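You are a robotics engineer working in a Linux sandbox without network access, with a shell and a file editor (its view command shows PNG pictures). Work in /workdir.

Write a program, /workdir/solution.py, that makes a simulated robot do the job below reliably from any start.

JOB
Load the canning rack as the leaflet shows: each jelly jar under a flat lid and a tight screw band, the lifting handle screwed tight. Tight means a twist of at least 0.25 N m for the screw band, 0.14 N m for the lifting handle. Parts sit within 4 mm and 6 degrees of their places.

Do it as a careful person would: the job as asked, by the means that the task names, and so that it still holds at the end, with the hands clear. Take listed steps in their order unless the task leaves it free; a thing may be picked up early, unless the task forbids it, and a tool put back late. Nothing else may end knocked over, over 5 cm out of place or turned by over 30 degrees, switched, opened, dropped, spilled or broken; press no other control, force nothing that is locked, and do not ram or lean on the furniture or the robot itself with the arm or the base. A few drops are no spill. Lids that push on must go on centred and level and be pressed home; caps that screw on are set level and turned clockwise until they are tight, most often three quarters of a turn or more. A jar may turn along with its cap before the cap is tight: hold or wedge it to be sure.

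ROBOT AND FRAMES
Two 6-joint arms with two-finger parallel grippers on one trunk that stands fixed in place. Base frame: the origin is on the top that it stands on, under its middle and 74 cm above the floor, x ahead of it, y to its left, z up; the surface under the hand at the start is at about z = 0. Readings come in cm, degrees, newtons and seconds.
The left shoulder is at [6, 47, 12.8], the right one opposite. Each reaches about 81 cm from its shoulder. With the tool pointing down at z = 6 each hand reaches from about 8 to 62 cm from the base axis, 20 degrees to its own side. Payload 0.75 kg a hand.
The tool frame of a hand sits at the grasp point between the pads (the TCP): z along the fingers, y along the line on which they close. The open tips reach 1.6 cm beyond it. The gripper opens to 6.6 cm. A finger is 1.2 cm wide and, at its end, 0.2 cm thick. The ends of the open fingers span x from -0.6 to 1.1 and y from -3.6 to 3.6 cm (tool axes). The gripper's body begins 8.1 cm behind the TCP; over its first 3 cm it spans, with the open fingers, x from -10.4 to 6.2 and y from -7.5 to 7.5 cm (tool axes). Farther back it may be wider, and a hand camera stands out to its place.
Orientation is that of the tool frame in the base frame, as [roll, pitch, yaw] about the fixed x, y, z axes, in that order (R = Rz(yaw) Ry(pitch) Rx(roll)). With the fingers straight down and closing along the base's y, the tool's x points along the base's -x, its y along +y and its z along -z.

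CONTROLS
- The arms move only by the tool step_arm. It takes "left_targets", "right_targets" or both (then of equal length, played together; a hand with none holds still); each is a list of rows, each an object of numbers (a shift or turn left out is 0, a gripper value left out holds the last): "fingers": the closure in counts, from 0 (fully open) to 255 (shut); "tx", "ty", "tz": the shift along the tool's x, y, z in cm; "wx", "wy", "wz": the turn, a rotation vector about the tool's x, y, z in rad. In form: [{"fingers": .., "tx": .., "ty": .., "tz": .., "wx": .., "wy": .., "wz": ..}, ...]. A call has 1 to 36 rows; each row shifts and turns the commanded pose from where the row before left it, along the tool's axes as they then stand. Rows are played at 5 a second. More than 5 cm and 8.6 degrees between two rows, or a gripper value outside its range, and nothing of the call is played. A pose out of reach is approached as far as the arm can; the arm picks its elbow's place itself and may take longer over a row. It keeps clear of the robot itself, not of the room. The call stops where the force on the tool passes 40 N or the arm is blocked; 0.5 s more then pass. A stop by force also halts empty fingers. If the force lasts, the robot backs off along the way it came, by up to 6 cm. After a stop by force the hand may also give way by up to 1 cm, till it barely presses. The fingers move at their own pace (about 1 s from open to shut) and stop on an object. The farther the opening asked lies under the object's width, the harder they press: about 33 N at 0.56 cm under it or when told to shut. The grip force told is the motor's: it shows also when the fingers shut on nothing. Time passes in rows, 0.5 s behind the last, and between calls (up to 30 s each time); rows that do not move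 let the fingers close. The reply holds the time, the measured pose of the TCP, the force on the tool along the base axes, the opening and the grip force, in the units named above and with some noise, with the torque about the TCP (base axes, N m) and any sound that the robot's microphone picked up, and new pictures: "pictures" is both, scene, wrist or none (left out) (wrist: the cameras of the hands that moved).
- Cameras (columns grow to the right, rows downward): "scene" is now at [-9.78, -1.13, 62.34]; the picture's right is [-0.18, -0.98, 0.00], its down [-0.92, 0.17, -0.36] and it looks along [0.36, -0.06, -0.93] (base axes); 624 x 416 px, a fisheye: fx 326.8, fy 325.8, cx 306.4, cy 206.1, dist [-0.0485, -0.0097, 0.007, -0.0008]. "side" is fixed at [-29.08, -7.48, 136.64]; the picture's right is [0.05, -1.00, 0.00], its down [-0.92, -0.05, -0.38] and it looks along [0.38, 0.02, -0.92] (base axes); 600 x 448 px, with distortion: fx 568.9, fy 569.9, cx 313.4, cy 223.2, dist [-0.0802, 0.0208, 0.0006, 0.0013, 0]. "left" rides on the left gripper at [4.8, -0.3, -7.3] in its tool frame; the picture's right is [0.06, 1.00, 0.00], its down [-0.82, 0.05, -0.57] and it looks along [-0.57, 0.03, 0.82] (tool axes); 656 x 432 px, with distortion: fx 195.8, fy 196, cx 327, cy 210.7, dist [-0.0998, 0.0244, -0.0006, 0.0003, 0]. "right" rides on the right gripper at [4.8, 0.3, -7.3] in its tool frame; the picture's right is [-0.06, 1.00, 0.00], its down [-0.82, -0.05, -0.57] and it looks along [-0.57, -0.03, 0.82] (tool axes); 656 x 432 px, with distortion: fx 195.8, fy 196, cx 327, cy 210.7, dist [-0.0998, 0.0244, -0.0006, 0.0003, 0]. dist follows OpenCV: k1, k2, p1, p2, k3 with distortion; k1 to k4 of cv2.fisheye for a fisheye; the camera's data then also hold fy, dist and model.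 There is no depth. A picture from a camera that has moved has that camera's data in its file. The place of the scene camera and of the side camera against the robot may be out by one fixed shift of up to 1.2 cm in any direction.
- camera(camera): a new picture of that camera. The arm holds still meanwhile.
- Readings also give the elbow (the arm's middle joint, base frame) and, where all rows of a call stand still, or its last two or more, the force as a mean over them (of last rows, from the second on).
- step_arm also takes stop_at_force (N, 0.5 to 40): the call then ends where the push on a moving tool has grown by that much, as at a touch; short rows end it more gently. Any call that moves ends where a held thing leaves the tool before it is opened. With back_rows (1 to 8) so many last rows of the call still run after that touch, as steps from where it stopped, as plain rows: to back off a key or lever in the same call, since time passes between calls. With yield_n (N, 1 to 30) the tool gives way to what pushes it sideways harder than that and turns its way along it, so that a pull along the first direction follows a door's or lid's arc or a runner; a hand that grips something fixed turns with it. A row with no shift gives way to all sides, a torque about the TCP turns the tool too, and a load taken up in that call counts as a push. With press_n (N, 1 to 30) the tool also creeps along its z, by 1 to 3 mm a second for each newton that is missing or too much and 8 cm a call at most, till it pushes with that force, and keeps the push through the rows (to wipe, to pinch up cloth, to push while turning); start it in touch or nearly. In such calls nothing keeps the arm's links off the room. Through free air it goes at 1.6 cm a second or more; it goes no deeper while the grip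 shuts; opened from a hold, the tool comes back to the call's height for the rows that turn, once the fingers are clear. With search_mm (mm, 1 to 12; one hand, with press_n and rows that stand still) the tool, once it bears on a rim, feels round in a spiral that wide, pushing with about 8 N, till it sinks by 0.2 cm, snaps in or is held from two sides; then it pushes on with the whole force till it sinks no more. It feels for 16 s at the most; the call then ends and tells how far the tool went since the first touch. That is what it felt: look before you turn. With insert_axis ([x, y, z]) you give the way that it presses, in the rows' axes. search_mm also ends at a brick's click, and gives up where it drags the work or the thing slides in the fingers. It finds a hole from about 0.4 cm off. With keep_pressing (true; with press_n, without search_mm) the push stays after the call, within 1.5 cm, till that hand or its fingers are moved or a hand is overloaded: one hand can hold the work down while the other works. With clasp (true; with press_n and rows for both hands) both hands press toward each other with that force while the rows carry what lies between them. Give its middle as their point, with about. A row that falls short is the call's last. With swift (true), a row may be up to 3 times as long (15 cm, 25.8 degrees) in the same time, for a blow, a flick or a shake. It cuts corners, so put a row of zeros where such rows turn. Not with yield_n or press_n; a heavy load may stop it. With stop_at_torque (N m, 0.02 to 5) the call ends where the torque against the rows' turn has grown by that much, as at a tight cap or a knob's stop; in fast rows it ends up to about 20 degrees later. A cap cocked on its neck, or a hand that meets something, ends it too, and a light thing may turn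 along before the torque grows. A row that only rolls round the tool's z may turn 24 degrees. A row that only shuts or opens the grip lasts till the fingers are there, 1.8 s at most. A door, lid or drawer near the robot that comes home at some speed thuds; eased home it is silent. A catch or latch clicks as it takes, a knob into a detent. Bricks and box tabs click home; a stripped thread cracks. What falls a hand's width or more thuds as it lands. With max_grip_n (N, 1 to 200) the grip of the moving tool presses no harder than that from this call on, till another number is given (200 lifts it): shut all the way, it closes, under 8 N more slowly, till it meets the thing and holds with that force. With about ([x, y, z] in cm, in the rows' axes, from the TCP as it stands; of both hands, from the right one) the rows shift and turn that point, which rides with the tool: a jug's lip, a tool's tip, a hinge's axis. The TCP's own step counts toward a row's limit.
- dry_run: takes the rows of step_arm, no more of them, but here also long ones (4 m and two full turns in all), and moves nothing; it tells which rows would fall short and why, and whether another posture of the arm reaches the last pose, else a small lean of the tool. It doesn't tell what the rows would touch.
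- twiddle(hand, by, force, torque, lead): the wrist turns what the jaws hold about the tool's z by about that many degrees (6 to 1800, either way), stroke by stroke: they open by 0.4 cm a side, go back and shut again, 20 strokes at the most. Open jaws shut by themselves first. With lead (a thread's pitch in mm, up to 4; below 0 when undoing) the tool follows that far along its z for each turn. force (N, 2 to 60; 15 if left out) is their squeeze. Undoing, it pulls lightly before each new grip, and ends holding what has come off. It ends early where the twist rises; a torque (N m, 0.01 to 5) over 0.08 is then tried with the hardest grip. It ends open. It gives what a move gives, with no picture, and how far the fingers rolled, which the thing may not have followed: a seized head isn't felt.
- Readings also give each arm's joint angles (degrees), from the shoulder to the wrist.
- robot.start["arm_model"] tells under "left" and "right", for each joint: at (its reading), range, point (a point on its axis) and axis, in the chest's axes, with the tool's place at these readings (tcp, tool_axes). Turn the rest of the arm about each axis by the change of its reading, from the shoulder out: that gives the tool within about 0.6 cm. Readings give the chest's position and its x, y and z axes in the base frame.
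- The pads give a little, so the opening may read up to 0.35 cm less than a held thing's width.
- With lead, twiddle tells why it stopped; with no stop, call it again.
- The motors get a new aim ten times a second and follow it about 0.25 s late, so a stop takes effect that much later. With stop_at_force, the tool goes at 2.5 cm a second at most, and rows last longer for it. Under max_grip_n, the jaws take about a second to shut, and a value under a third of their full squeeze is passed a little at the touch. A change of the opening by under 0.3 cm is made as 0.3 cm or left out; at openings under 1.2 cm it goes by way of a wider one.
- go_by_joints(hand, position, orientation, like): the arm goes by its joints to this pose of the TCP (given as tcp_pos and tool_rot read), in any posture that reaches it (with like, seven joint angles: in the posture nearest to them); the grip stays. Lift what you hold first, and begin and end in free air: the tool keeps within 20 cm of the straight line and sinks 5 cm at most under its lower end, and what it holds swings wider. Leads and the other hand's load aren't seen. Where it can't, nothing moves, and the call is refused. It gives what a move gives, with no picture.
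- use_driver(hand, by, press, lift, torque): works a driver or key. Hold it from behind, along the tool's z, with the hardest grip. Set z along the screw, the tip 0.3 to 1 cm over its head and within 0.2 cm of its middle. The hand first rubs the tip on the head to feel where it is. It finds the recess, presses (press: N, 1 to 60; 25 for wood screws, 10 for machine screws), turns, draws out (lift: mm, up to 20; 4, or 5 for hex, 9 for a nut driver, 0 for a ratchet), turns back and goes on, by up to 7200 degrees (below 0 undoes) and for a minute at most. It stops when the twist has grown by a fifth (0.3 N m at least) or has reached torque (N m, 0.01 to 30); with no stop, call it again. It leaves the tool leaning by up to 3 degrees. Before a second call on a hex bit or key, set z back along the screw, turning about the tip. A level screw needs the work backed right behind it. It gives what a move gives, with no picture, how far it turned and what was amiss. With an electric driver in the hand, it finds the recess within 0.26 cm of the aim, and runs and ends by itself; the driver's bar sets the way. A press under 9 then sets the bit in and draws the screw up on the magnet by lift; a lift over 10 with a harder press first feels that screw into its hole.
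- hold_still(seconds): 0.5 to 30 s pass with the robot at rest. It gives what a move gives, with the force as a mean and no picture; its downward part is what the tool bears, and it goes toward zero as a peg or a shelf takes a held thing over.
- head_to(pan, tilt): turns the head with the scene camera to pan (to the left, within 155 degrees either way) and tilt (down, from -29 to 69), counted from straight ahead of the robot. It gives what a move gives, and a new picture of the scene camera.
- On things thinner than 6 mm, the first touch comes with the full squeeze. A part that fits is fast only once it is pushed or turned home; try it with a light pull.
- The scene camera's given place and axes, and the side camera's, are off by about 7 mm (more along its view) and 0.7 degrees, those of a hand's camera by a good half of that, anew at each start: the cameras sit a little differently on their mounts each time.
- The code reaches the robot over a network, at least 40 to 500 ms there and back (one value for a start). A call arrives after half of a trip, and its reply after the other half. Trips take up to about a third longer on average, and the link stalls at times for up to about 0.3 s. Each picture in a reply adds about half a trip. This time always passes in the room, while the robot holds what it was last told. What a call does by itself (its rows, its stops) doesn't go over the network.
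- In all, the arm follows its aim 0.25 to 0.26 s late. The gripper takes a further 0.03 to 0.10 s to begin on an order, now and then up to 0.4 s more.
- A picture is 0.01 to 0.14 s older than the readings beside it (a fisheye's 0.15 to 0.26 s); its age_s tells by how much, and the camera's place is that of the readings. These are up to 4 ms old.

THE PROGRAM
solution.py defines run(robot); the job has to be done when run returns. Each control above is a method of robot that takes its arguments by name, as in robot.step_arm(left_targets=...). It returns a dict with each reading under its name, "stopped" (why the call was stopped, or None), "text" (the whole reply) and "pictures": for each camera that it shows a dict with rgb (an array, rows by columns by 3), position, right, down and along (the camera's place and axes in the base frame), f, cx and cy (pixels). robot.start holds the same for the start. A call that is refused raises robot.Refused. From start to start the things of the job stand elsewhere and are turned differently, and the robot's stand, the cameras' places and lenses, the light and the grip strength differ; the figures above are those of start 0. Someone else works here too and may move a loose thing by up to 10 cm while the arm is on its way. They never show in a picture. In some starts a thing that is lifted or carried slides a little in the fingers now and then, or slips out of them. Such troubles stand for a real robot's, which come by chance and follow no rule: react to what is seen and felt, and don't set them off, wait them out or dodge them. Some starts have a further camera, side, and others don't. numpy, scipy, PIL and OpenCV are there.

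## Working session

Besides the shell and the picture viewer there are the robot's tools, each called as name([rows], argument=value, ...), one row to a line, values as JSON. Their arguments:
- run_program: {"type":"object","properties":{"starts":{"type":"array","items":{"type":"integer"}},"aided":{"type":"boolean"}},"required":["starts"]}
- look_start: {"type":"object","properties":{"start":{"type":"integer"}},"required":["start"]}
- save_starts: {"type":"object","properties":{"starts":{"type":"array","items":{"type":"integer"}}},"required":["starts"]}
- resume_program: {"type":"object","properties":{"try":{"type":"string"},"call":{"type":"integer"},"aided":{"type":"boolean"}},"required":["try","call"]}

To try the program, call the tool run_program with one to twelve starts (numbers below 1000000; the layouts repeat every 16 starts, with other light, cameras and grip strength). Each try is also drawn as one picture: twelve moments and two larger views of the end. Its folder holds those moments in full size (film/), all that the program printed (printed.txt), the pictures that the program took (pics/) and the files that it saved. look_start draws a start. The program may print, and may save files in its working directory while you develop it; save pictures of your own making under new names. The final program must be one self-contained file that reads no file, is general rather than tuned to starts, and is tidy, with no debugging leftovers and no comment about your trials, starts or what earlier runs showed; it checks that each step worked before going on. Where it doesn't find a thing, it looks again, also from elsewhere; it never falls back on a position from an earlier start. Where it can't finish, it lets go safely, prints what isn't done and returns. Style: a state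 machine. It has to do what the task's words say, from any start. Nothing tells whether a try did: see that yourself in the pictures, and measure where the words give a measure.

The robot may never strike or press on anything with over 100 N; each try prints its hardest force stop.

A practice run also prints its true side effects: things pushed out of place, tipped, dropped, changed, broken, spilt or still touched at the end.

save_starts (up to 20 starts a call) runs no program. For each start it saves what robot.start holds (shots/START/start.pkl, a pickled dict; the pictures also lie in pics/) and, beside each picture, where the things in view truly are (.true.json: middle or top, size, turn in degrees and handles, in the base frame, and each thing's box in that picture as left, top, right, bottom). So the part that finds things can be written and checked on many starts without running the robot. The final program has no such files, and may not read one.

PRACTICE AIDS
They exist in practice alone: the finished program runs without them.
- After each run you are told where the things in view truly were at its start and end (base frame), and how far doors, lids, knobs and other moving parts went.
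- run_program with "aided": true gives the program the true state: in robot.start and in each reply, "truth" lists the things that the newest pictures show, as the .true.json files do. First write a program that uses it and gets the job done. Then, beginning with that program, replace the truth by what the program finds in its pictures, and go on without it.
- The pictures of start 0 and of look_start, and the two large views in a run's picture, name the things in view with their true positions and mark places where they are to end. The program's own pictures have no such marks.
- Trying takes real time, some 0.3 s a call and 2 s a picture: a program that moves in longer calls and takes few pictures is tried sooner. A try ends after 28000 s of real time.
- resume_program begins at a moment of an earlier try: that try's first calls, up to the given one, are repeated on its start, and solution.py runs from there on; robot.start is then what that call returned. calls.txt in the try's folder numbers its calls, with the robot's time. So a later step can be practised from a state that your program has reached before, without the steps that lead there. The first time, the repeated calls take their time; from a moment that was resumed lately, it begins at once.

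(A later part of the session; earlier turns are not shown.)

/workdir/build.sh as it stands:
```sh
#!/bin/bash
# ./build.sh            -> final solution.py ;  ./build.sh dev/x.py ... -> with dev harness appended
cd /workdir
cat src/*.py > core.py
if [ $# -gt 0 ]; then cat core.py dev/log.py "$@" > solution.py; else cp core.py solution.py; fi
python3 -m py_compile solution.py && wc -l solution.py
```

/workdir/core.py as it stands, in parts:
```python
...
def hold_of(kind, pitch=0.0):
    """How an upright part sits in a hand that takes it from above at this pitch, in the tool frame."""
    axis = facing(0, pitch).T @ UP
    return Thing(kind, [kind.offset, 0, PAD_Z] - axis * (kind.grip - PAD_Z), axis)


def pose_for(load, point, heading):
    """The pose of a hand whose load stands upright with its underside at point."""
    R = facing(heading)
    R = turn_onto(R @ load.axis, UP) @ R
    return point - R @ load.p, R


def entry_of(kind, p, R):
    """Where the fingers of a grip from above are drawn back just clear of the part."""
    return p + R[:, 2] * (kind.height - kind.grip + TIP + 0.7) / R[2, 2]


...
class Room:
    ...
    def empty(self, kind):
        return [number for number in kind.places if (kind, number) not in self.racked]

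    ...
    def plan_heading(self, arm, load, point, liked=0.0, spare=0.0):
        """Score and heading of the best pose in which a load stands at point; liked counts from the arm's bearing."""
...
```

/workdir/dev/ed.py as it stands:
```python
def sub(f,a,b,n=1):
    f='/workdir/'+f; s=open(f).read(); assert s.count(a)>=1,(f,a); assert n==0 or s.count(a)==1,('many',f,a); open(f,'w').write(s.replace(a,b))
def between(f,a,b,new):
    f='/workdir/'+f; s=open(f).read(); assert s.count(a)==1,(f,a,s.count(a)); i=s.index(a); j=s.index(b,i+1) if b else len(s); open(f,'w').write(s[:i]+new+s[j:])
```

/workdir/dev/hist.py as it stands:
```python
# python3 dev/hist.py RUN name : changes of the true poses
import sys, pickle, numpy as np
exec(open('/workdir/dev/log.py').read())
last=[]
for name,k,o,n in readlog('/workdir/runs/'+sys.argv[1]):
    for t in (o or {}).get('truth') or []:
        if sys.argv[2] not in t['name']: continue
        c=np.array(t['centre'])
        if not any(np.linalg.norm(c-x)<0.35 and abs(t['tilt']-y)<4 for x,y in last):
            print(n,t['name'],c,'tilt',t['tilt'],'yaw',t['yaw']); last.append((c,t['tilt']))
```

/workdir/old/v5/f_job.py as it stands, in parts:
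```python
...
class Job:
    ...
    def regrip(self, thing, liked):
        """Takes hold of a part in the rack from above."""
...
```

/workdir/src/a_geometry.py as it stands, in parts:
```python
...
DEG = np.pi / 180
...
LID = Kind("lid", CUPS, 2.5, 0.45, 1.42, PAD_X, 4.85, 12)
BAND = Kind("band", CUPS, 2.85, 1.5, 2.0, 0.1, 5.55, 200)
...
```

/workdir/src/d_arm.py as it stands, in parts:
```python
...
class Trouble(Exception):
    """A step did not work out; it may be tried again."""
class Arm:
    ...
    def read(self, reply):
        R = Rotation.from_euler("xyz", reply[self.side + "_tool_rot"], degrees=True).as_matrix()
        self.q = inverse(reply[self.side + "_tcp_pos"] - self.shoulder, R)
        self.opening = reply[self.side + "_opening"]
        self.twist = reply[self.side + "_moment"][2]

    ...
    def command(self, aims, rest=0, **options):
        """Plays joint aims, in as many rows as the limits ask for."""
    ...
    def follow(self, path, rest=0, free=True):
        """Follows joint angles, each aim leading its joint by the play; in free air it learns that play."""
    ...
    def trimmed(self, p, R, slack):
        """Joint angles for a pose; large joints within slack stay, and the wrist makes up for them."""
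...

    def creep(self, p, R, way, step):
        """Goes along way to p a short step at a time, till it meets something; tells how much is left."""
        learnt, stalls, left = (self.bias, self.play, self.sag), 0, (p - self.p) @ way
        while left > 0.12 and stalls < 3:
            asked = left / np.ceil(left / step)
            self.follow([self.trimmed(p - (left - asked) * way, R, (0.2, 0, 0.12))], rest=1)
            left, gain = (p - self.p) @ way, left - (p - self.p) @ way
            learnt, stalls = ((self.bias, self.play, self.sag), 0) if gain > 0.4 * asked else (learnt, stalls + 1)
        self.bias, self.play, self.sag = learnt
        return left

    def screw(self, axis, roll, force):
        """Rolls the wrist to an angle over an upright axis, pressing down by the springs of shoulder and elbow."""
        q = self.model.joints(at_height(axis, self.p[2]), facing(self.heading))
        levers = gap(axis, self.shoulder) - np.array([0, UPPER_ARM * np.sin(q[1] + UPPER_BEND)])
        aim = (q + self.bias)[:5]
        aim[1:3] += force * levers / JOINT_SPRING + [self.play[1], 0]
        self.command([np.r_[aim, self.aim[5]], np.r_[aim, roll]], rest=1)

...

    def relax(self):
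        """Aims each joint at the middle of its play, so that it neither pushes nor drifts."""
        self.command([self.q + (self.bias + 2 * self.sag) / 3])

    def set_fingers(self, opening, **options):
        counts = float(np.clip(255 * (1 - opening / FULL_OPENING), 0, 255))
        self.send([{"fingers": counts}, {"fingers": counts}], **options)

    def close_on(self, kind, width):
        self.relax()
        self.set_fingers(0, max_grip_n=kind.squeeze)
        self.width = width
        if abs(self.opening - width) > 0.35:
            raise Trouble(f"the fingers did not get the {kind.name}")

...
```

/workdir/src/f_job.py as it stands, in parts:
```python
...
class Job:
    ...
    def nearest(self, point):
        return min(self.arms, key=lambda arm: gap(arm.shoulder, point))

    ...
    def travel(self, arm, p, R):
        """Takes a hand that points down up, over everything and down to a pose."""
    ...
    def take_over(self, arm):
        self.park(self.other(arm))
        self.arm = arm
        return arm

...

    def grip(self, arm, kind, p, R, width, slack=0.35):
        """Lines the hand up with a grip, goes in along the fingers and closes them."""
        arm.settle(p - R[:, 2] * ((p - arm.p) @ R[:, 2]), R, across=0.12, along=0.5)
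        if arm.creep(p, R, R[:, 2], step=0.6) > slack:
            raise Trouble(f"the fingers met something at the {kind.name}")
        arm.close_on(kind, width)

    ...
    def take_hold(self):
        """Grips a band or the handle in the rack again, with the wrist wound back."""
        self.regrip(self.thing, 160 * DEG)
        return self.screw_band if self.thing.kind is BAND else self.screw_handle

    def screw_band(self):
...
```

```bash
cd /workdir; cat > /tmp/e2.py <<'E'
exec(open('/workdir/dev/ed.py').read())
sub('src/f_job.py', '''        self.regrip(self.thing, 160 * DEG)
        return self.screw_band if self.thing.kind is BAND else self.screw_handle
''', '''        arm, kind = self.take_over(self.nearest(self.thing.p)), self.thing.kind
        self.unchecked = kind, self.number
        plan = self.room.plan_heading(arm, hold_of(kind), self.thing.p, liked=160 * DEG, spare=-0.5)
        if plan is None:
            raise Trouble(f"the {kind.name} in the rack cannot be gripped")
        p, R = pose_for(hold_of(kind), self.thing.p, plan[1])
        self.travel(arm, entry_of(kind, p, R), R)
        self.grip(arm, kind, p, R, kind.width)
        return self.screw_band if kind is BAND else self.screw_handle
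''')
between('src/d_arm.py', "    def creep(", "    def screw(", '''    def creep(self, p, R, way, step):
        """Goes along way to p a short step at a time, till it meets something; tells how much is left."""
        free, stalls, left = (self.aim, self.bias, self.play, self.sag), 0, (p - self.p) @ way
        while left > 0.12 and stalls < 3:
            asked = left / np.ceil(left / step)
            self.follow([self.trimmed(p - (left - asked) * way, R, (0.2, 0, 0.12))], rest=1)
            left, gain = (p - self.p) @ way, left - (p - self.p) @ way
            free, stalls = ((self.aim, self.bias, self.play, self.sag), 0) if gain > 0.4 * asked else (free, stalls + 1)
        aim, self.bias, self.play, self.sag = free
        if stalls == 3:
            self.command([aim])
        return left

''')
between('src/d_arm.py', "    def relax(", "    def set_fingers(", '''    def relax(self, elbow=np.inf):
        """Aims each joint at the middle of its play, so that it neither pushes nor drifts; the elbow's aim changes
        by no more than the given angle."""
        aim = self.q + (self.bias + 2 * self.sag) / 3
        aim[2] = np.clip(aim[2], self.aim[2] - elbow, self.aim[2] + elbow)
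        self.command([aim])

''')
sub('src/d_arm.py', '''        self.relax()
        self.set_fingers(0, max_grip_n''', '''        self.relax(elbow=0.25 * DEG)
        self.set_fingers(0, max_grip_n''')
E
python3 /tmp/e2.py; ./build.sh; grep -h -B1 "creep left 0.[3-5]" runs/022_start*/verbose.txt | grep creep | cut -c1-130 | head -30; python3 dev/hist.py 022_start111 handle | tail -20
```

```text
2216 solution.py
    321 creep left 0.42 [22.42 -1.34  1.42] miss [ 0.08 -0.23  0.42] F [  8.2 -19.4  11.9] calls 3
    254 creep left 0.47 [20.2  26.72  0.85] miss [-0.01 -0.05  0.47] F [-1.9  7.9 33.1] calls 8
    390 creep left 0.47 [13.05 -6.71  0.89] miss [0.02 0.08 0.47] F [ 1.8  2.7 22.9] calls 8
    1010 creep left 0.38 [29.84 34.2   6.73] miss [0.01 0.02 0.38] F [-1.7 -2.6 14.2] calls 7
    433 creep left 0.56 [ 40.3  -45.23   4.42] miss [0.18 0.09 0.56] F [-1.2  1.6 10.6] calls 7
0 lifting handle [34.5 34.1  1.5] tilt 90 yaw 125.0
962 lifting handle [34.4 34.1  3.3] tilt 90 yaw 31.0
963 lifting handle [34.9 33.2  1.5] tilt 90 yaw 35.0
998 lifting handle [35.1 33.3  3.4] tilt 90 yaw 35.0
999 lifting handle [34.9 33.3 16.1] tilt 89 yaw 34.0
1000 lifting handle [30.4 35.2 14.5] tilt 1 yaw -74.0
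1001 lifting handle [30.6 35.1  8.6] tilt 1 yaw -75.0
1003 lifting handle [30.6 35.2  6.8] tilt 1 yaw -74.0
1005 lifting handle [30.8 35.   6.2] tilt 1 yaw -75.0
1007 lifting handle [30.7 35.1  5.7] tilt 1 yaw -74.0
1040 lifting handle [30.6 35.1  7.5] tilt 1 yaw -75.0
1041 lifting handle [30.4 35.1 15. ] tilt 1 yaw -75.0
1042 lifting handle [32.8  6.5 16.1] tilt 1 yaw -31.0
1044 lifting handle [28.7  5.   9.8] tilt 2 yaw 54.0
1046 lifting handle [28.8  5.   9.1] tilt 2 yaw 54.0
1051 lifting handle [28.9  4.9  8.6] tilt 1 yaw 54.0
1053 lifting handle [28.9  4.9  8.1] tilt 0 yaw 41.0
1153 lifting handle [28.9  4.9  7.7] tilt 0 yaw 12.0
```

```bash
cd /workdir; awk '($1>=945 && $1<=1003)' runs/022_start111/verbose.txt | cut -c1-260 | grep -v survey; grep -B6 -A4 "creep left 0.42 \[22.42" runs/022_start*/verbose.txt | cut -c1-200;  grep -B6 -A4 "creep left 0.38 \[29.84" runs/022_start*/verbose.txt | cut -c1-200
```

```text
    945 anyhow handle [34.52 34.77  1.5 ] 6 ['handle [37.18 29.64  1.02] 0.82 err [-0.57  0.16 -0.34] tilt 88.6/90.0 BIG axis [-0.57  0.82  0.02]']
945 t=1736 fetch_anyhow left handle 4
    945 any grip handle [37.18 29.64  1.5 ] 0.82 err [-0.57  0.16  0.  ] tilt 90.0/90.0 BIG [-0.57  0.82  0.  ] ('left', array([32.88, 35.77,  1.99]), 'along', array([ 0.34, -0.48, -0.81]), 'across', array([-0.82, -0.57, -0.  ]), 0.9)
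    951 shifted [37.18 29.64  1.5 ] -> handle [37.17 29.6   1.5 ] 0.84 err [-0.57  0.13  0.  ] tilt 90.0/90.0 BIG
    953 settle left [31.8  37.26  4.55] from [-0.23 -0.26  0.06] to [-0.06 -0.06 -0.07] tilt 0.2 calls 2
    959 creep left 0.01 [32.87 35.73  1.99] miss [ 0.19 -0.05  0.12] F [-5.6  1.9  4.4] calls 6
    961 grip left 0.88 29.4 moved [-0.04 -0.02 -0.  ] M [ 0.12 -0.11  0.17]
962 t=1778 lay_down left handle 4
    962 laying [5.51 0.   4.83] [-0.81  0.   -0.59] (0, array([-0.81,  0.  , -0.59]), np.float64(7.299101843818358)) (array([30., 41.,  0.]), np.float64(120.96375653207352))
963 t=1781 recover left handle 4
971 t=1795 examine left handle 4
    983 anyhow handle [35.02 34.02  1.5 ] 6 ['handle [37.6  28.82  0.98] 0.79 err [-0.65  0.24 -0.39] tilt 88.6/90.0 BIG axis [-0.58  0.82  0.02]']
983 t=1822 fetch_anyhow left handle 4
    983 any grip handle [37.6  28.82  1.5 ] 0.79 err [-0.65  0.24  0.  ] tilt 90.0/90.0 BIG [-0.58  0.82  0.  ] ('left', array([33.54, 34.58,  2.31]), 'along', array([ 0.34, -0.48, -0.81]), 'across', array([0.82, 0.58, 0.  ]), 0.9)
    988 shifted [37.6  28.82  1.5 ] -> handle [37.5  28.99  1.5 ] 0.92 err [-0.76  0.41  0.  ] tilt 90.0/90.0 BIG
    989 settle left [32.33 36.32  4.94] from [ 0.04 -0.22  0.15] to [-0.07 -0.    0.03] tilt 0.1 calls 1
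    995 creep left 0.02 [33.44 34.76  2.31] miss [-0.01  0.03  0.01] F [0.3 2.1 4.4] calls 6
    997 grip left 0.92 28.9 moved [-0.02  0.02 -0.01] M [ 0.01 -0.01  0.09]
998 t=1854 lay_down left handle 4
    998 laying [-5.35  0.    4.77] [ 0.81  0.   -0.58] (0, array([ 0.81,  0.  , -0.58]), np.float64(7.1307465731868795)) (array([30., 35.,  0.]), np.float64(-101.56505117707799))
    1002 held shift [0.01 0.   0.16] axis [ 0.81  0.   -0.59] err [-0.67 -0.05 -0.17] tilt 0.9/1.0 BIG
    1003 settle left [29.84 34.2   8.43] from [-0.04  0.08 -0.16] to [-0.04  0.08 -0.16] tilt 0.4 calls 0
runs/022_start104/verbose.txt-300 t=524 examine right lid 0
runs/022_start104/verbose.txt-    312 anyhow lid [22.26 -1.7   0.23] 6 ['lid [22.28 -1.67  0.09] 0.96 err [-0.21 -0.27  0.11] tilt 2.9/0.0 axis [0.05 0.   1.  ]']
runs/022_start104/verbose.txt-313 t=559 fetch left lid 0
runs/022_start104/verbose.txt-    315 spot [22.29 -1.67  0.  ] -> lid [22.36 -1.64  0.  ] 0.90 err [-0.14 -0.24  0.02] tilt 0.0/0.0
runs/022_start104/verbose.txt-    317 spot [22.36 -1.64  0.  ] -> lid [22.3  -1.58  0.  ] 0.86 err [-0.2  -0.18  0.02] tilt 0.0/0.0
runs/022_start104/verbose.txt-    318 settle left [22.42 -1.34  2.27] from [ 0.17 -0.23 -0.  ] to [ 0.06 -0.02 -0.4 ] tilt 0.5 calls 1
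runs/022_start104/verbose.txt:    321 creep left 0.42 [22.42 -1.34  1.42] miss [ 0.08 -0.23  0.42] F [  8.2 -19.4  11.9] calls 3
runs/022_start104/verbose.txt-fetch: the fingers met something at the lid
runs/022_start104/verbose.txt-321 t=572 recover left lid 0
runs/022_start104/verbose.txt-328 t=584 survey left lid 0
runs/022_start104/verbose.txt-    329    survey lid [ 29.75 -22.5    1.5 ] 0.93 err [-0.55 -0.6   0.03] tilt 0.0/0.0 BIG
runs/022_start111/verbose.txt-    995 creep left 0.02 [33.44 34.76  2.31] miss [-0.01  0.03  0.01] F [0.3 2.1 4.4] calls 6
runs/022_start111/verbose.txt-    997 grip left 0.92 28.9 moved [-0.02  0.02 -0.01] M [ 0.01 -0.01  0.09]
runs/022_start111/verbose.txt-998 t=1854 lay_down left handle 4
runs/022_start111/verbose.txt-    998 laying [-5.35  0.    4.77] [ 0.81  0.   -0.58] (0, array([ 0.81,  0.  , -0.58]), np.float64(7.1307465731868795)) (array([30., 35.,  0.]), np.float64(-101.56505117
runs/022_start111/verbose.txt-    1002 held shift [0.01 0.   0.16] axis [ 0.81  0.   -0.59] err [-0.67 -0.05 -0.17] tilt 0.9/1.0 BIG
runs/022_start111/verbose.txt-    1003 settle left [29.84 34.2   8.43] from [-0.04  0.08 -0.16] to [-0.04  0.08 -0.16] tilt 0.4 calls 0
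runs/022_start111/verbose.txt:    1010 creep left 0.38 [29.84 34.2   6.73] miss [0.01 0.02 0.38] F [-1.7 -2.6 14.2] calls 7
runs/022_start111/verbose.txt-1015 t=1883 examine left handle 4
runs/022_start111/verbose.txt-    1027 anyhow handle [30.   35.    5.65] 6 ['handle [30.09 35.14 -0.09] 0.93 err [-0.61  0.13 -0.14] tilt 0.1/0.0 BIG axis [ 0. -0.  1.]']
runs/022_start111/verbose.txt-1027 t=1908 fetch left handle 4
runs/022_start111/verbose.txt-    1029 spot [30.09 35.13  0.  ] -> handle [30.08 35.14  0.  ] 0.87 err [-0.62  0.14 -0.05] tilt 0.0/0.0 BIG
```

```bash
cd /workdir; sed -i 's/def grip(self, arm, kind, p, R, width, slack=0.35)/def grip(self, arm, kind, p, R, width, slack=0.5)/' src/f_job.py; grep -n "measure" dev/fake.py | head; ./build.sh; timeout 500 python3 dev/fake.py 0 4 0.02 0.25 2>&1 | tail -20; ls runs/022_start114/state_48* runs/022_start114/state_49*; sed -n 1,200p runs/022_start114/printed.txt | sed -n 25,70p
```

```text
141:def measure(view, thing, spread=1.0, free_height=False):
151:def locate(view, thing): return measure(view, thing, spread=2)
152:def measure_held(view, load, p, R):
2216 solution.py
       2 put_in_rack: the handle has left the fingers
       1 dropped lid by 3.4 axis [-0. -0. -1.]
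       1 dropped lid by 1.6 axis [0. 0. 1.]
       1 dropped band by 2.0 axis [0. 0. 1.]
       1 dropped handle by 6.4 axis [-0.04 -1.    0.  ]
       1 dropped handle by 3.5 axis [0.7  0.71 0.  ]
2 L2 OK calls 1957 rows 10377 cpu 31 {'relay': 5, 'survey': 17, 'search': 6, 'recover': 11, 'examine': 26, 'fetch_anyhow': 11}
       3 put_in_rack: the jar has left the fingers
       3 relay: the jar has left the fingers
       3 put_in_rack: the band has left the fingers
       1 dropped jar by 8.9 axis [ 1.  -0.1  0. ]
       1 dropped jar by 10.7 axis [0.58 0.81 0.  ]
       1 dropped jar by 8.8 axis [-0.77 -0.64  0.  ]
3 L3 OK calls 1396 rows 7401 cpu 23 {'relay': 4, 'survey': 10, 'search': 0, 'recover': 7, 'examine': 20, 'fetch_anyhow': 5}
       4 put_in_rack: the band has left the fingers
       2 dropped band by 1.1 axis [0. 0. 1.]
       2 lay_down: the handle has left the fingers
       1 dropped jar by 9.1 axis [0. 0. 1.]
       1 dropped band by 9.4 axis [-0. -0. -1.]
       1 dropped band by 4.8 axis [0. 0. 1.]
runs/022_start114/state_483.pkl
runs/022_start114/state_485.pkl
runs/022_start114/state_495.pkl
```

```bash
cd /workdir; sed -n 135,152p dev/fake.py; grep -v "^ " runs/022_start114/verbose.txt | awk '$1>=330 && $1<=520 || !($1+0)' | head -50
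```

```text
def free(t): return all(a.held is not t for a in W.arms.values())
def guess_of(t, noise):
    if t.kind is HANDLE or t.upright: return copy_of(t, noise)
    return copy_of(Thing(t.kind, at_height(t.middle, 0)), noise, score=0.18 if t.kind is JAR else 0.3 if lying(t) else 0.9)
def find_things(view, centre, half):
    return [guess_of(t, 0.7 if view.fisheye else 0.1) for t in W.things if np.all(np.abs(t.middle[:2] - centre[:2]) < half) and view.sees(view.project([t.middle]))[0] and free(t)]
def measure(view, thing, spread=1.0, free_height=False):
    T = [t for t in W.things if t.kind is thing.kind and gap(t.middle, thing.middle) < spread * 1.2 and view.sees(view.project(outline_of(t))).mean() > 0.4 and (abs(t.axis @ thing.axis) > 0.9)]
    if not T: return None
    t = T[0] if T[0].axis @ thing.axis > 0 else T[0].flipped()
    return copy_of(t, 0.04, looks=1)
def shifted(view, thing, spread, free_height=False):
    T = [t for t in W.things if t.kind is thing.kind and gap(t.middle, thing.middle) < 1]
    return copy_of(T[0], 0.04, looks=1) if T else copy_of(thing, score=0.1)
def find_anyhow(views, kind, centre, leniency):
    return [copy_of(t, 0.05, looks=len(views)) for t in W.things if t.kind is kind and free(t) and np.abs(t.middle - centre)[:2].max() < 7]
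def locate(view, thing): return measure(view, thing, spread=2)
def measure_held(view, load, p, R):
0 t=0 survey None None None
put_in_rack: the left hand was stopped: stopped in row 1 (left hand): the held thing left the tool; the commanded pose is now the measured one
relay: the jar has left the fingers
330 t=620 fetch left jar 3
344 t=647 relay left jar 3
355 t=662 examine left jar 3
369 t=699 fetch right jar 3
383 t=718 put_in_rack right jar 3
put_in_rack: the jar has left the fingers
386 t=725 recover right jar 3
392 t=736 survey right jar 3
393 t=737 search right jar 3
402 t=756 fetch_anyhow right jar 3
420 t=790 lay_down right jar 3
437 t=820 examine right jar 3
449 t=843 fetch right jar 3
462 t=868 put_in_rack right jar 3
483 t=897 inspect right jar 3
485 t=900 fetch right lid 1
495 t=918 put_in_rack right lid 1
510 t=939 inspect right lid 1
513 t=943 examine right lid 0
fetch: the right hand was stopped: stopped in row 3 (right hand): the held thing left the tool; the commanded pose is now the measured one
fetch: the right hand was stopped: stopped in row 3 (right hand): the held thing left the tool; the commanded pose is now the measured one
fetch: the right hand was stopped: stopped in row 3 (right hand): the held thing left the tool; the commanded pose is now the measured one
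fetch: the fingers did not get the lid
put_in_rack: the right hand was stopped: stopped in row 1 (right hand): the held thing left the tool; the commanded pose is now the measured one
Not done: lids: 1 not in place, 0 not tight.
Not done: bands: 4 not in place, 4 not tight.
Not done: handles: 1 not in place, 1 not tight.
END calls 1367 time 2567.6 troubles 8
```

```bash
cd /workdir; ls dev; grep -l RESUME dev/*; head -3 runs/022_start114/calls.txt; sed -n 484,488p runs/022_start114/calls.txt
```

```text
after.py
an1.py
an2.py
an3.py
an4.py
an5.py
an6.py
an7.py
an8.py
an9.py
armx.py
cal1.pkl
cal2.pkl
carve.py
cfg.py
common.py
data.py
drops.py
ed.py
es.sh
esr.py
evalf.py
evalm.py
evals.py
evalstray.py
fake.py
fric.py
harness.py
hist.py
kin.py
layouts.py
lidd.py
lidh.py
load.py
log.py
pl.sh
plantest.py
plantest2.py
relaxan.py
rings.pkl
rings.py
show.py
st.py
stiff.py
stray.py
t.py
tr.py
twohand.py
views.py
vis0.py
vm.py
vs.py
x0.py
x1.py
x2.py
x3.py
x4.py
dev/harness.py
1 1.0 s step_arm
2 2.7 s step_arm
3 3.9 s head_to
484 899.1 s step_arm
485 899.9 s step_arm
486 905.2 s step_arm
487 906.0 s step_arm
488 908.5 s step_arm
```

```bash
cd /workdir
cat > dev/cfg.py <<'E'
RESUME = '/workdir/runs/022_start114/state_485.pkl'
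STOP_AT = lambda job: job.troubles > 12 or not job.room.empty(LID)
E
./build.sh dev/harness.py dev/cfg.py
```

```text
2349 solution.py
```

resume_program(try="022_start114", call=485, aided=true)

```text
start 114: the program ran to its end; ended at 1705 s after 423 calls; force stops 1, the hardest at 47 N; side effects: none; picture: runs/023_start114/film.png
truly, at the start (base frame, cm): canning rack middle [31.6, -8.4, 1.7], turned -91.0 degrees; homemade jelly jar middle [24.5, 7.2, 3.3], turned -114.0 degrees; flat lid middle [30.0, -25.9, 1.7], turned -90.0 degrees; homemade jelly jar middle [4.0, 9.4, 3.3], turned -108.0 degrees; flat lid middle [30.1, -33.9, 1.7], turned -90.0 degrees; homemade jelly jar middle [23.4, 24.1, 3.3], turned -113.0 degrees; flat lid middle [30.1, -41.9, 1.7], turned -90.0 degrees; homemade jelly jar middle [10.3, 32.6, 3.3], turned 177.0 degrees; flat lid middle [30.1, -49.9, 1.7], turned -90.0 degrees; screw band middle [20.8, -24.3, 0.7], turned -79.0 degrees; screw band middle [3.3, -13.5, 0.7], turned -18.0 degrees; screw band middle [38.3, -57.9, 0.7], turned 81.0 degrees; screw band middle [21.6, -39.3, 0.7], turned -5.0 degrees; lifting handle middle [43.3, 17.4, 1.5], turned 82.0 degrees; lid board middle [30.1, -37.9, 0.7], turned -90.0 degrees; leaflet middle [59.1, -22.4, 13.3], turned -95.0 degrees
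truly, at the end (base frame, cm): canning rack middle [31.6, -8.4, 1.7], turned -91.0 degrees; homemade jelly jar middle [36.2, -3.7, 4.0], turned 131.0 degrees; flat lid middle [36.2, -3.8, 7.3], turned 171.0 degrees; homemade jelly jar middle [26.9, -12.8, 4.0], turned 66.0 degrees; flat lid middle [26.9, -12.7, 7.3], turned 105.0 degrees; homemade jelly jar middle [27.0, -3.7, 4.0], turned 38.0 degrees; flat lid middle [27.0, -3.6, 7.3], turned -27.0 degrees; homemade jelly jar middle [36.2, -13.0, 4.0], turned -50.0 degrees; flat lid middle [36.2, -13.0, 7.3], turned -124.0 degrees; screw band middle [20.8, -24.3, 0.7], turned -79.0 degrees; screw band middle [3.3, -13.5, 0.7], turned -18.0 degrees; screw band middle [38.3, -57.9, 0.7], turned 81.0 degrees; screw band middle [21.6, -39.3, 0.7], turned -5.0 degrees; lifting handle middle [43.3, 17.4, 1.5], turned 82.0 degrees; lid board middle [30.1, -37.9, 0.7], turned -90.0 degrees; leaflet middle [65.6, -23.4, 13.3], turned -83.0 degrees
510 put_in_rack: the place for the lid is not to be seen
520 inspect: the jar is not in its place
747       ! 747 stopped in row 7 (right hand): the held thing left the tool; the commanded pose is now the measured one {}
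747 put_in_rack: the right hand was stopped: stopped in row 7 (right hand): the held thing left the tool; the commanded pose is now the measured one
829       ! 829 stopped in row 2 (right hand): the force on the tool passed its limit at 47 N (the readings are from after the stop); the commanded pose is now the measured one {}
829 fetch_anyhow: the right hand was stopped: stopped in row 2 (right hand): the force on the tool passed its limit at 47 N (the readings are from after the stop); the commanded pose is now the measured one
908 STOP_AT
```

```bash
cd /workdir; grep -v "survey " runs/023_start114/verbose.txt | grep -v "^    [0-9]* \(settle\|rack\|held\)" | cut -c1-250 | head -150
```

```text
485 t=0 fetch right lid 1
    487 spot [ 29.5 -26.    1.5] -> lid [ 29.82 -25.92   1.5 ] 0.96 err [-0.18 -0.02  0.03] tilt 0.0/0.0
    489 spot [ 29.82 -25.92   1.5 ] -> lid [ 29.82 -25.96   1.5 ] 0.96 err [-0.18 -0.06  0.02] tilt 0.0/0.0
    494 creep left -0.03 [ 29.9  -25.7    2.92] miss [-0.01  0.1  -0.03] F [0.1 0.3 5.5] calls 3
    496 grip right 4.85 9.8 moved [ 0.02 -0.02  0.01] M [-0.07  0.08  0.02]
497 t=920 put_in_rack right lid 1
    500 measure jar [26.82 -3.85  0.7 ] -> None
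    502 measure jar [26.86 -3.87  0.7 ] -> None
    504 measure jar [26.86 -3.89  0.7 ] -> None
    506 measure jar [26.84 -3.91  0.7 ] -> None
    508 measure jar [26.82 -3.87  0.7 ] -> None
    510 measure jar [26.8  -3.88  0.7 ] -> None
put_in_rack: the place for the lid is not to be seen
510 t=948 recover right lid 1
514 t=956 inspect right lid 1
    516 measure jar [26.91 -3.82  0.7 ] -> None
    518 measure jar [26.94 -3.86  0.7 ] -> None
    520 measure jar [26.96 -3.89  0.7 ] -> None
inspect: the jar is not in its place
520 t=969 recover right jar 1
525 t=977 search right jar 1
    538 anyhow jar [25.95  0.13 10.48] 6 ['jar [28.1  -7.11  5.85] 0.79 err [-0.18  0.19 -0.21] tilt 116.3/61.0 axis [-0.3   0.85 -0.44]']
539 t=1016 relay right jar 1
    548 creep left 0.06 [15.04  9.23  1.5 ] miss [-0.03  0.02  0.06] F [0.2 3.3 4. ] calls 2
551 t=1034 examine right jar 1
    564 anyhow jar [27.12 -4.31  4.39] 6 ['jar [26.6  -1.9   2.55] 0.88 err [-0.18 -0.14 -0.29] tilt 57.8/61.0 axis [ 0.16 -0.83  0.53]']
564 t=1060 fetch_anyhow right jar 1
    564 any grip jar [26.6  -1.9   2.55] 0.88 err [-0.18 -0.14 -0.29] tilt 57.8/61.0 [ 0.16 -0.83  0.53] ('right', array([27.34, -5.76,  5.33]), 'along', array([-0.07,  0.37, -0.93]), 'across', array([0.98, 0.19, 0.  ]), 5.5)
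    570 shifted [26.6  -1.9   2.55] -> jar [26.49 -2.    2.55] 0.94 err [-0.28 -0.24 -0.29] tilt 57.8/61.0
    578 creep left 0.05 [27.23 -5.86  5.33] miss [-0.1   0.02  0.07] F [-2.4 -3.4  3.7] calls 8
    580 grip right 5.46 32.6 moved [ 0.13 -0.1  -0.  ] M [ 0.14 -0.32 -0.09]
581 t=1098 lay_down right jar 1
    581 laying [2.63 0.   4.12] [-0.59 -0.   -0.81] (0, array([-0.59,  0.  , -0.81]), np.float64(4.881574280977414)) (array([13., -7.,  0.]), np.float64(95.07618610761014))
    595 creep left 0.28 [13.03 -7.29  4.38] miss [-0.06  0.08  0.26] F [ 0.2  0.1 -2.6] calls 9
600 t=1133 examine right jar 1
    612 anyhow jar [13.  -7.   3.3] 6 ['jar [12.75 -7.12 -0.11] 1.00 err [-0.14 -0.1  -0.11] tilt 0.4/0.0 axis [0.   0.01 1.  ]']
612 t=1159 fetch right jar 1
    614 spot [12.76 -7.1   0.  ] -> jar [12.78 -7.15  0.  ] 1.00 err [-0.12 -0.15  0.  ] tilt 0.0/0.0
    616 spot [12.78 -7.15  0.  ] -> jar [12.78 -7.16  0.  ] 1.00 err [-0.12 -0.16  0.  ] tilt 0.0/0.0
    622 creep left -0.12 [12.76 -6.9   5.3 ] miss [ 0.03  0.02 -0.12] F [1.8 1.2 4.1] calls 6
    624 grip right 5.46 33.3 moved [ 0.01  0.   -0.  ] M [-0.1   0.11 -0.04]
625 t=1184 put_in_rack right jar 1
    641 creep left 0.27 [26.78 -3.96  5.62] miss [-0.03 -0.06  0.28] F [ -5.5 -12.4  -0.6] calls 10
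644 t=1211 inspect right jar 1
    646 measure jar [26.89 -3.82  0.7 ] -> jar [26.84 -4.01  0.7 ] 0.97 err [-0.16 -0.21  0.  ] tilt 0.0/0.0
646 t=1214 examine right lid 0
    659 anyhow lid [14.99  9.07  0.23] 6 ['lid [14.9   9.03  0.  ] 0.97 err [-0.08 -0.06  0.03] tilt 4.1/0.0 axis [0.06 0.04 1.  ]']
660 t=1255 fetch right lid 0
    662 spot [14.92  9.04  0.  ] -> lid [14.97  9.01  0.  ] 0.89 err [-0.03 -0.09  0.02] tilt 0.0/0.0
    664 spot [14.97  9.01  0.  ] -> lid [14.95  9.02  0.  ] 0.87 err [-0.05 -0.08  0.02] tilt 0.0/0.0
    669 creep left 0.00 [15.    9.29  1.42] miss [-0.09 -0.15  0.  ] F [ 1.9  7.8 12.2] calls 2
    671 grip right 4.83 8.9 moved [ 0.02 -0.05  0.02] M [0.17 0.04 0.  ]
672 t=1274 put_in_rack right lid 0
    675 measure jar [36.02 -3.86  0.7 ] -> jar [36.   -3.87  0.7 ] 0.97 err [-0.2  -0.17  0.  ] tilt 0.0/0.0
    681 creep left 0.04 [36.06 -3.91  8.6 ] miss [-0.01  0.07  0.04] F [ 6.8  9.5 13.1] calls 2
684 t=1292 inspect right lid 0
    686 measure lid [36.06 -3.96  7.1 ] -> lid [36.08 -3.86  7.1 ] 0.96 err [-0.12 -0.06  0.02] tilt 0.0/0.0
686 t=1294 examine right lid 1
    698 anyhow lid [ 29.75 -34.     1.73] 6 ['lid [ 29.87 -41.89   1.45] 1.00 err [-0.22  0.01 -0.02] tilt 1.5/0.0 axis [0.01 0.02 1.  ]', 'lid [ 29.87 -33.88   1.46] 1.00 err [-0.23  0.02 -0.01] tilt 0.6/0.0 axis [0.01 0.   1.  ]']
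698 t=1316 fetch right lid 2
    700 spot [ 29.87 -33.88   1.5 ] -> lid [ 29.88 -33.91   1.5 ] 1.00 err [-0.22 -0.01  0.03] tilt 0.0/0.0
    702 spot [ 29.88 -33.91   1.5 ] -> lid [ 29.87 -33.92   1.5 ] 1.00 err [-0.23 -0.02  0.03] tilt 0.0/0.0
    705 creep left 0.02 [ 30.1  -33.79   2.92] miss [0.02 0.01 0.02] F [0.2 0.2 5.7] calls 3
    707 grip right 4.83 10.4 moved [-0.04  0.04  0.  ] M [ 0.12 -0.24  0.04]
708 t=1336 put_in_rack right lid 2
    711 measure jar [ 26.76 -12.93   0.7 ] -> jar [ 26.75 -12.92   0.7 ] 0.99 err [-0.15 -0.12  0.  ] tilt 0.0/0.0
    717 creep left 0.06 [ 26.55 -13.11   8.6 ] miss [-0.02  0.04  0.06] F [0.4 0.1 8. ] calls 2
720 t=1355 inspect right lid 2
    723 measure lid [ 26.78 -12.96   7.1 ] -> lid [ 26.76 -12.81   7.1 ] 0.96 err [-0.14 -0.11  0.02] tilt 0.0/0.0
723 t=1358 examine right lid 1
    735 anyhow lid [ 29.87 -41.96   1.73] 6 ['lid [ 29.92 -49.88   1.42] 0.99 err [-0.18  0.02 -0.05] tilt 0.7/0.0 axis [0.01 0.01 1.  ]', 'lid [ 29.91 -41.87   1.44] 1.00 err [-0.19  0.03 -0.04] tilt 0.7/0.0 axis [ 0.01 -0.    1.  ]']
735 t=1380 fetch right lid 1
    737 spot [ 29.91 -41.87   1.5 ] -> lid [ 29.88 -41.89   1.5 ] 1.00 err [-0.22  0.01  0.03] tilt 0.0/0.0
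    739 spot [ 29.88 -41.89   1.5 ] -> lid [ 29.86 -41.91   1.5 ] 1.00 err [-0.24 -0.01  0.03] tilt 0.0/0.0
    742 creep left 0.00 [ 30.13 -41.85   2.92] miss [0.01 0.03 0.  ] F [-0.1 -0.4  6.4] calls 2
    744 grip right 4.83 9.3 moved [ 0.01 -0.01 -0.01] M [-0.15  0.35 -0.03]
745 t=1401 put_in_rack right lid 1
      ! 747 stopped in row 7 (right hand): the held thing left the tool; the commanded pose is now the measured one {}
put_in_rack: the right hand was stopped: stopped in row 7 (right hand): the held thing left the tool; the commanded pose is now the measured one
747 t=1406 recover right lid 1
755 t=1416 examine right lid 1
    767 anyhow lid [ 34.25 -33.5    1.73] 6 ['lid [ 35.6  -34.5    0.22] 0.98  axis [ 0. -0. -1.]']
767 t=1442 fetch_anyhow right lid 1
    767 any grip lid [ 35.6  -34.5    0.45] 0.98  [-0. -0. -1.] ('right', array([ 36.34, -34.5 ,   1.18]), 'along', array([-0.67, -0.  , -0.74]), 'across', array([-0.,  1.,  0.]), 4.85)
    773 shifted [ 35.6  -34.5    0.45] -> lid [ 35.63 -34.54   0.45] 1.00 
    781 creep left -0.01 [ 36.37 -34.54   1.18] miss [-0.    0.02 -0.01] F [3.  0.8 4.1] calls 7
    783 grip right 4.83 9.8 moved [ 0.   -0.    0.02] M [ 0.04  0.14 -0.01]
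784 t=1474 lay_down right lid 1
    784 laying [-0.04  0.    1.02] [-0.67 -0.    0.74] (66, array([-0.95, -0.  , -0.31]), np.float64(4.292696866013161)) (array([13., -7.,  0.]), np.float64(110.07618610761016))
    794 creep left 0.01 [13.41 -8.12  4.29] miss [ 0.01 -0.04  0.01] F [0.6 1.4 6.2] calls 5
799 t=1509 examine right lid 1
    811 anyhow lid [13.   -7.    0.23] 6 ['lid [ 13.73 -10.79  -0.16] 0.98 err [-0.13 -0.09 -0.14] tilt 8.0/0.0 axis [0.14 0.   0.99]']
811 t=1535 fetch_anyhow right lid 1
    811 any grip lid [ 13.73 -10.79  -0.16] 0.98 err [-0.13 -0.09 -0.14] tilt 8.0/0.0 [0.14 0.   0.99] ('right', array([ 13.52, -10.8 ,   0.92]), 'along', array([-0.03, -0.  , -1.  ]), 'across', array([ 0.02, -1.  ,  0.  ]), 4.85)
    816 shifted [ 13.73 -10.79  -0.16] -> lid [ 13.68 -10.83  -0.16] 1.00 err [-0.19 -0.13 -0.14] tilt 8.0/0.0
      ! 829 stopped in row 2 (right hand): the force on the tool passed its limit at 47 N (the readings are from after the stop); the commanded pose is now the measured one {}
fetch_anyhow: the right hand was stopped: stopped in row 2 (right hand): the force on the tool passed its limit at 47 N (the readings are from after the stop); the commanded pose is now the measured one
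829 t=1561 recover right lid 1
837 t=1576 examine right lid 1
    849 anyhow lid [ 13.75 -10.5    0.23] 6 ['lid [ 13.79 -10.74  -0.03] 0.97 err [-0.1  -0.04 -0.01] tilt 3.7/0.0 axis [0.06 0.01 1.  ]']
849 t=1602 fetch right lid 1
    851 spot [ 13.8  -10.74   0.  ] -> lid [ 13.87 -10.72   0.  ] 0.97 err [-0.03 -0.02  0.02] tilt 0.0/0.0
    853 spot [ 13.87 -10.72   0.  ] -> lid [ 13.85 -10.77   0.  ] 0.90 err [-0.05 -0.07  0.02] tilt 0.0/0.0
    857 creep left 0.01 [ 13.91 -10.5    1.42] miss [-0.07 -0.03  0.01] F [-0.2  0.3  4.5] calls 3
    859 grip right 4.87 10.1 moved [-0.04  0.04  0.05] M [ 0.11 -0.08  0.01]
860 t=1623 put_in_rack right lid 1
    863 measure jar [26.85 -3.99  0.7 ] -> jar [26.85 -3.96  0.7 ] 1.00 err [-0.15 -0.16  0.  ] tilt 0.0/0.0
    870 creep left 0.06 [26.72 -4.12  8.6 ] miss [-0.1  -0.04  0.06] F [ -6.5 -12.8   2.9] calls 2
873 t=1642 inspect right lid 1
    875 measure lid [26.88 -3.77  7.1 ] -> lid [26.97 -3.71  7.1 ] 0.90 err [-0.03 -0.11  0.02] tilt 0.0/0.0
875 t=1645 examine right lid 3
    887 anyhow lid [ 29.5  -49.75   1.73] 6 ['lid [ 29.92 -49.87   1.48] 1.00 err [-0.18  0.03  0.  ] tilt 0.5/0.0 axis [ 0.   -0.01  1.  ]']
887 t=1667 fetch right lid 3
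    889 spot [ 29.92 -49.87   1.5 ] -> lid [ 29.89 -49.88   1.5 ] 1.00 err [-0.21  0.02  0.03] tilt 0.0/0.0
    891 spot [ 29.89 -49.88   1.5 ] -> lid [ 29.87 -49.88   1.5 ] 1.00 err [-0.23  0.02  0.03] tilt 0.0/0.0
    894 creep left -0.03 [ 30.14 -49.92   2.92] miss [-0.03  0.03 -0.03] F [-3.1 -0.7  5.4] calls 3
    896 grip right 4.83 9.6 moved [0.02 0.04 0.01] M [-0.07 -0.01  0.07]
897 t=1687 put_in_rack right lid 3
    900 measure jar [ 35.91 -13.14   0.7 ] -> jar [ 35.92 -13.18   0.7 ] 0.95 err [-0.18 -0.08  0.  ] tilt 0.0/0.0
    905 creep left 0.06 [ 36.11 -13.34   8.6 ] miss [0.08 0.02 0.06] F [1.5 2.8 9.2] calls 2
STOP_AT
```

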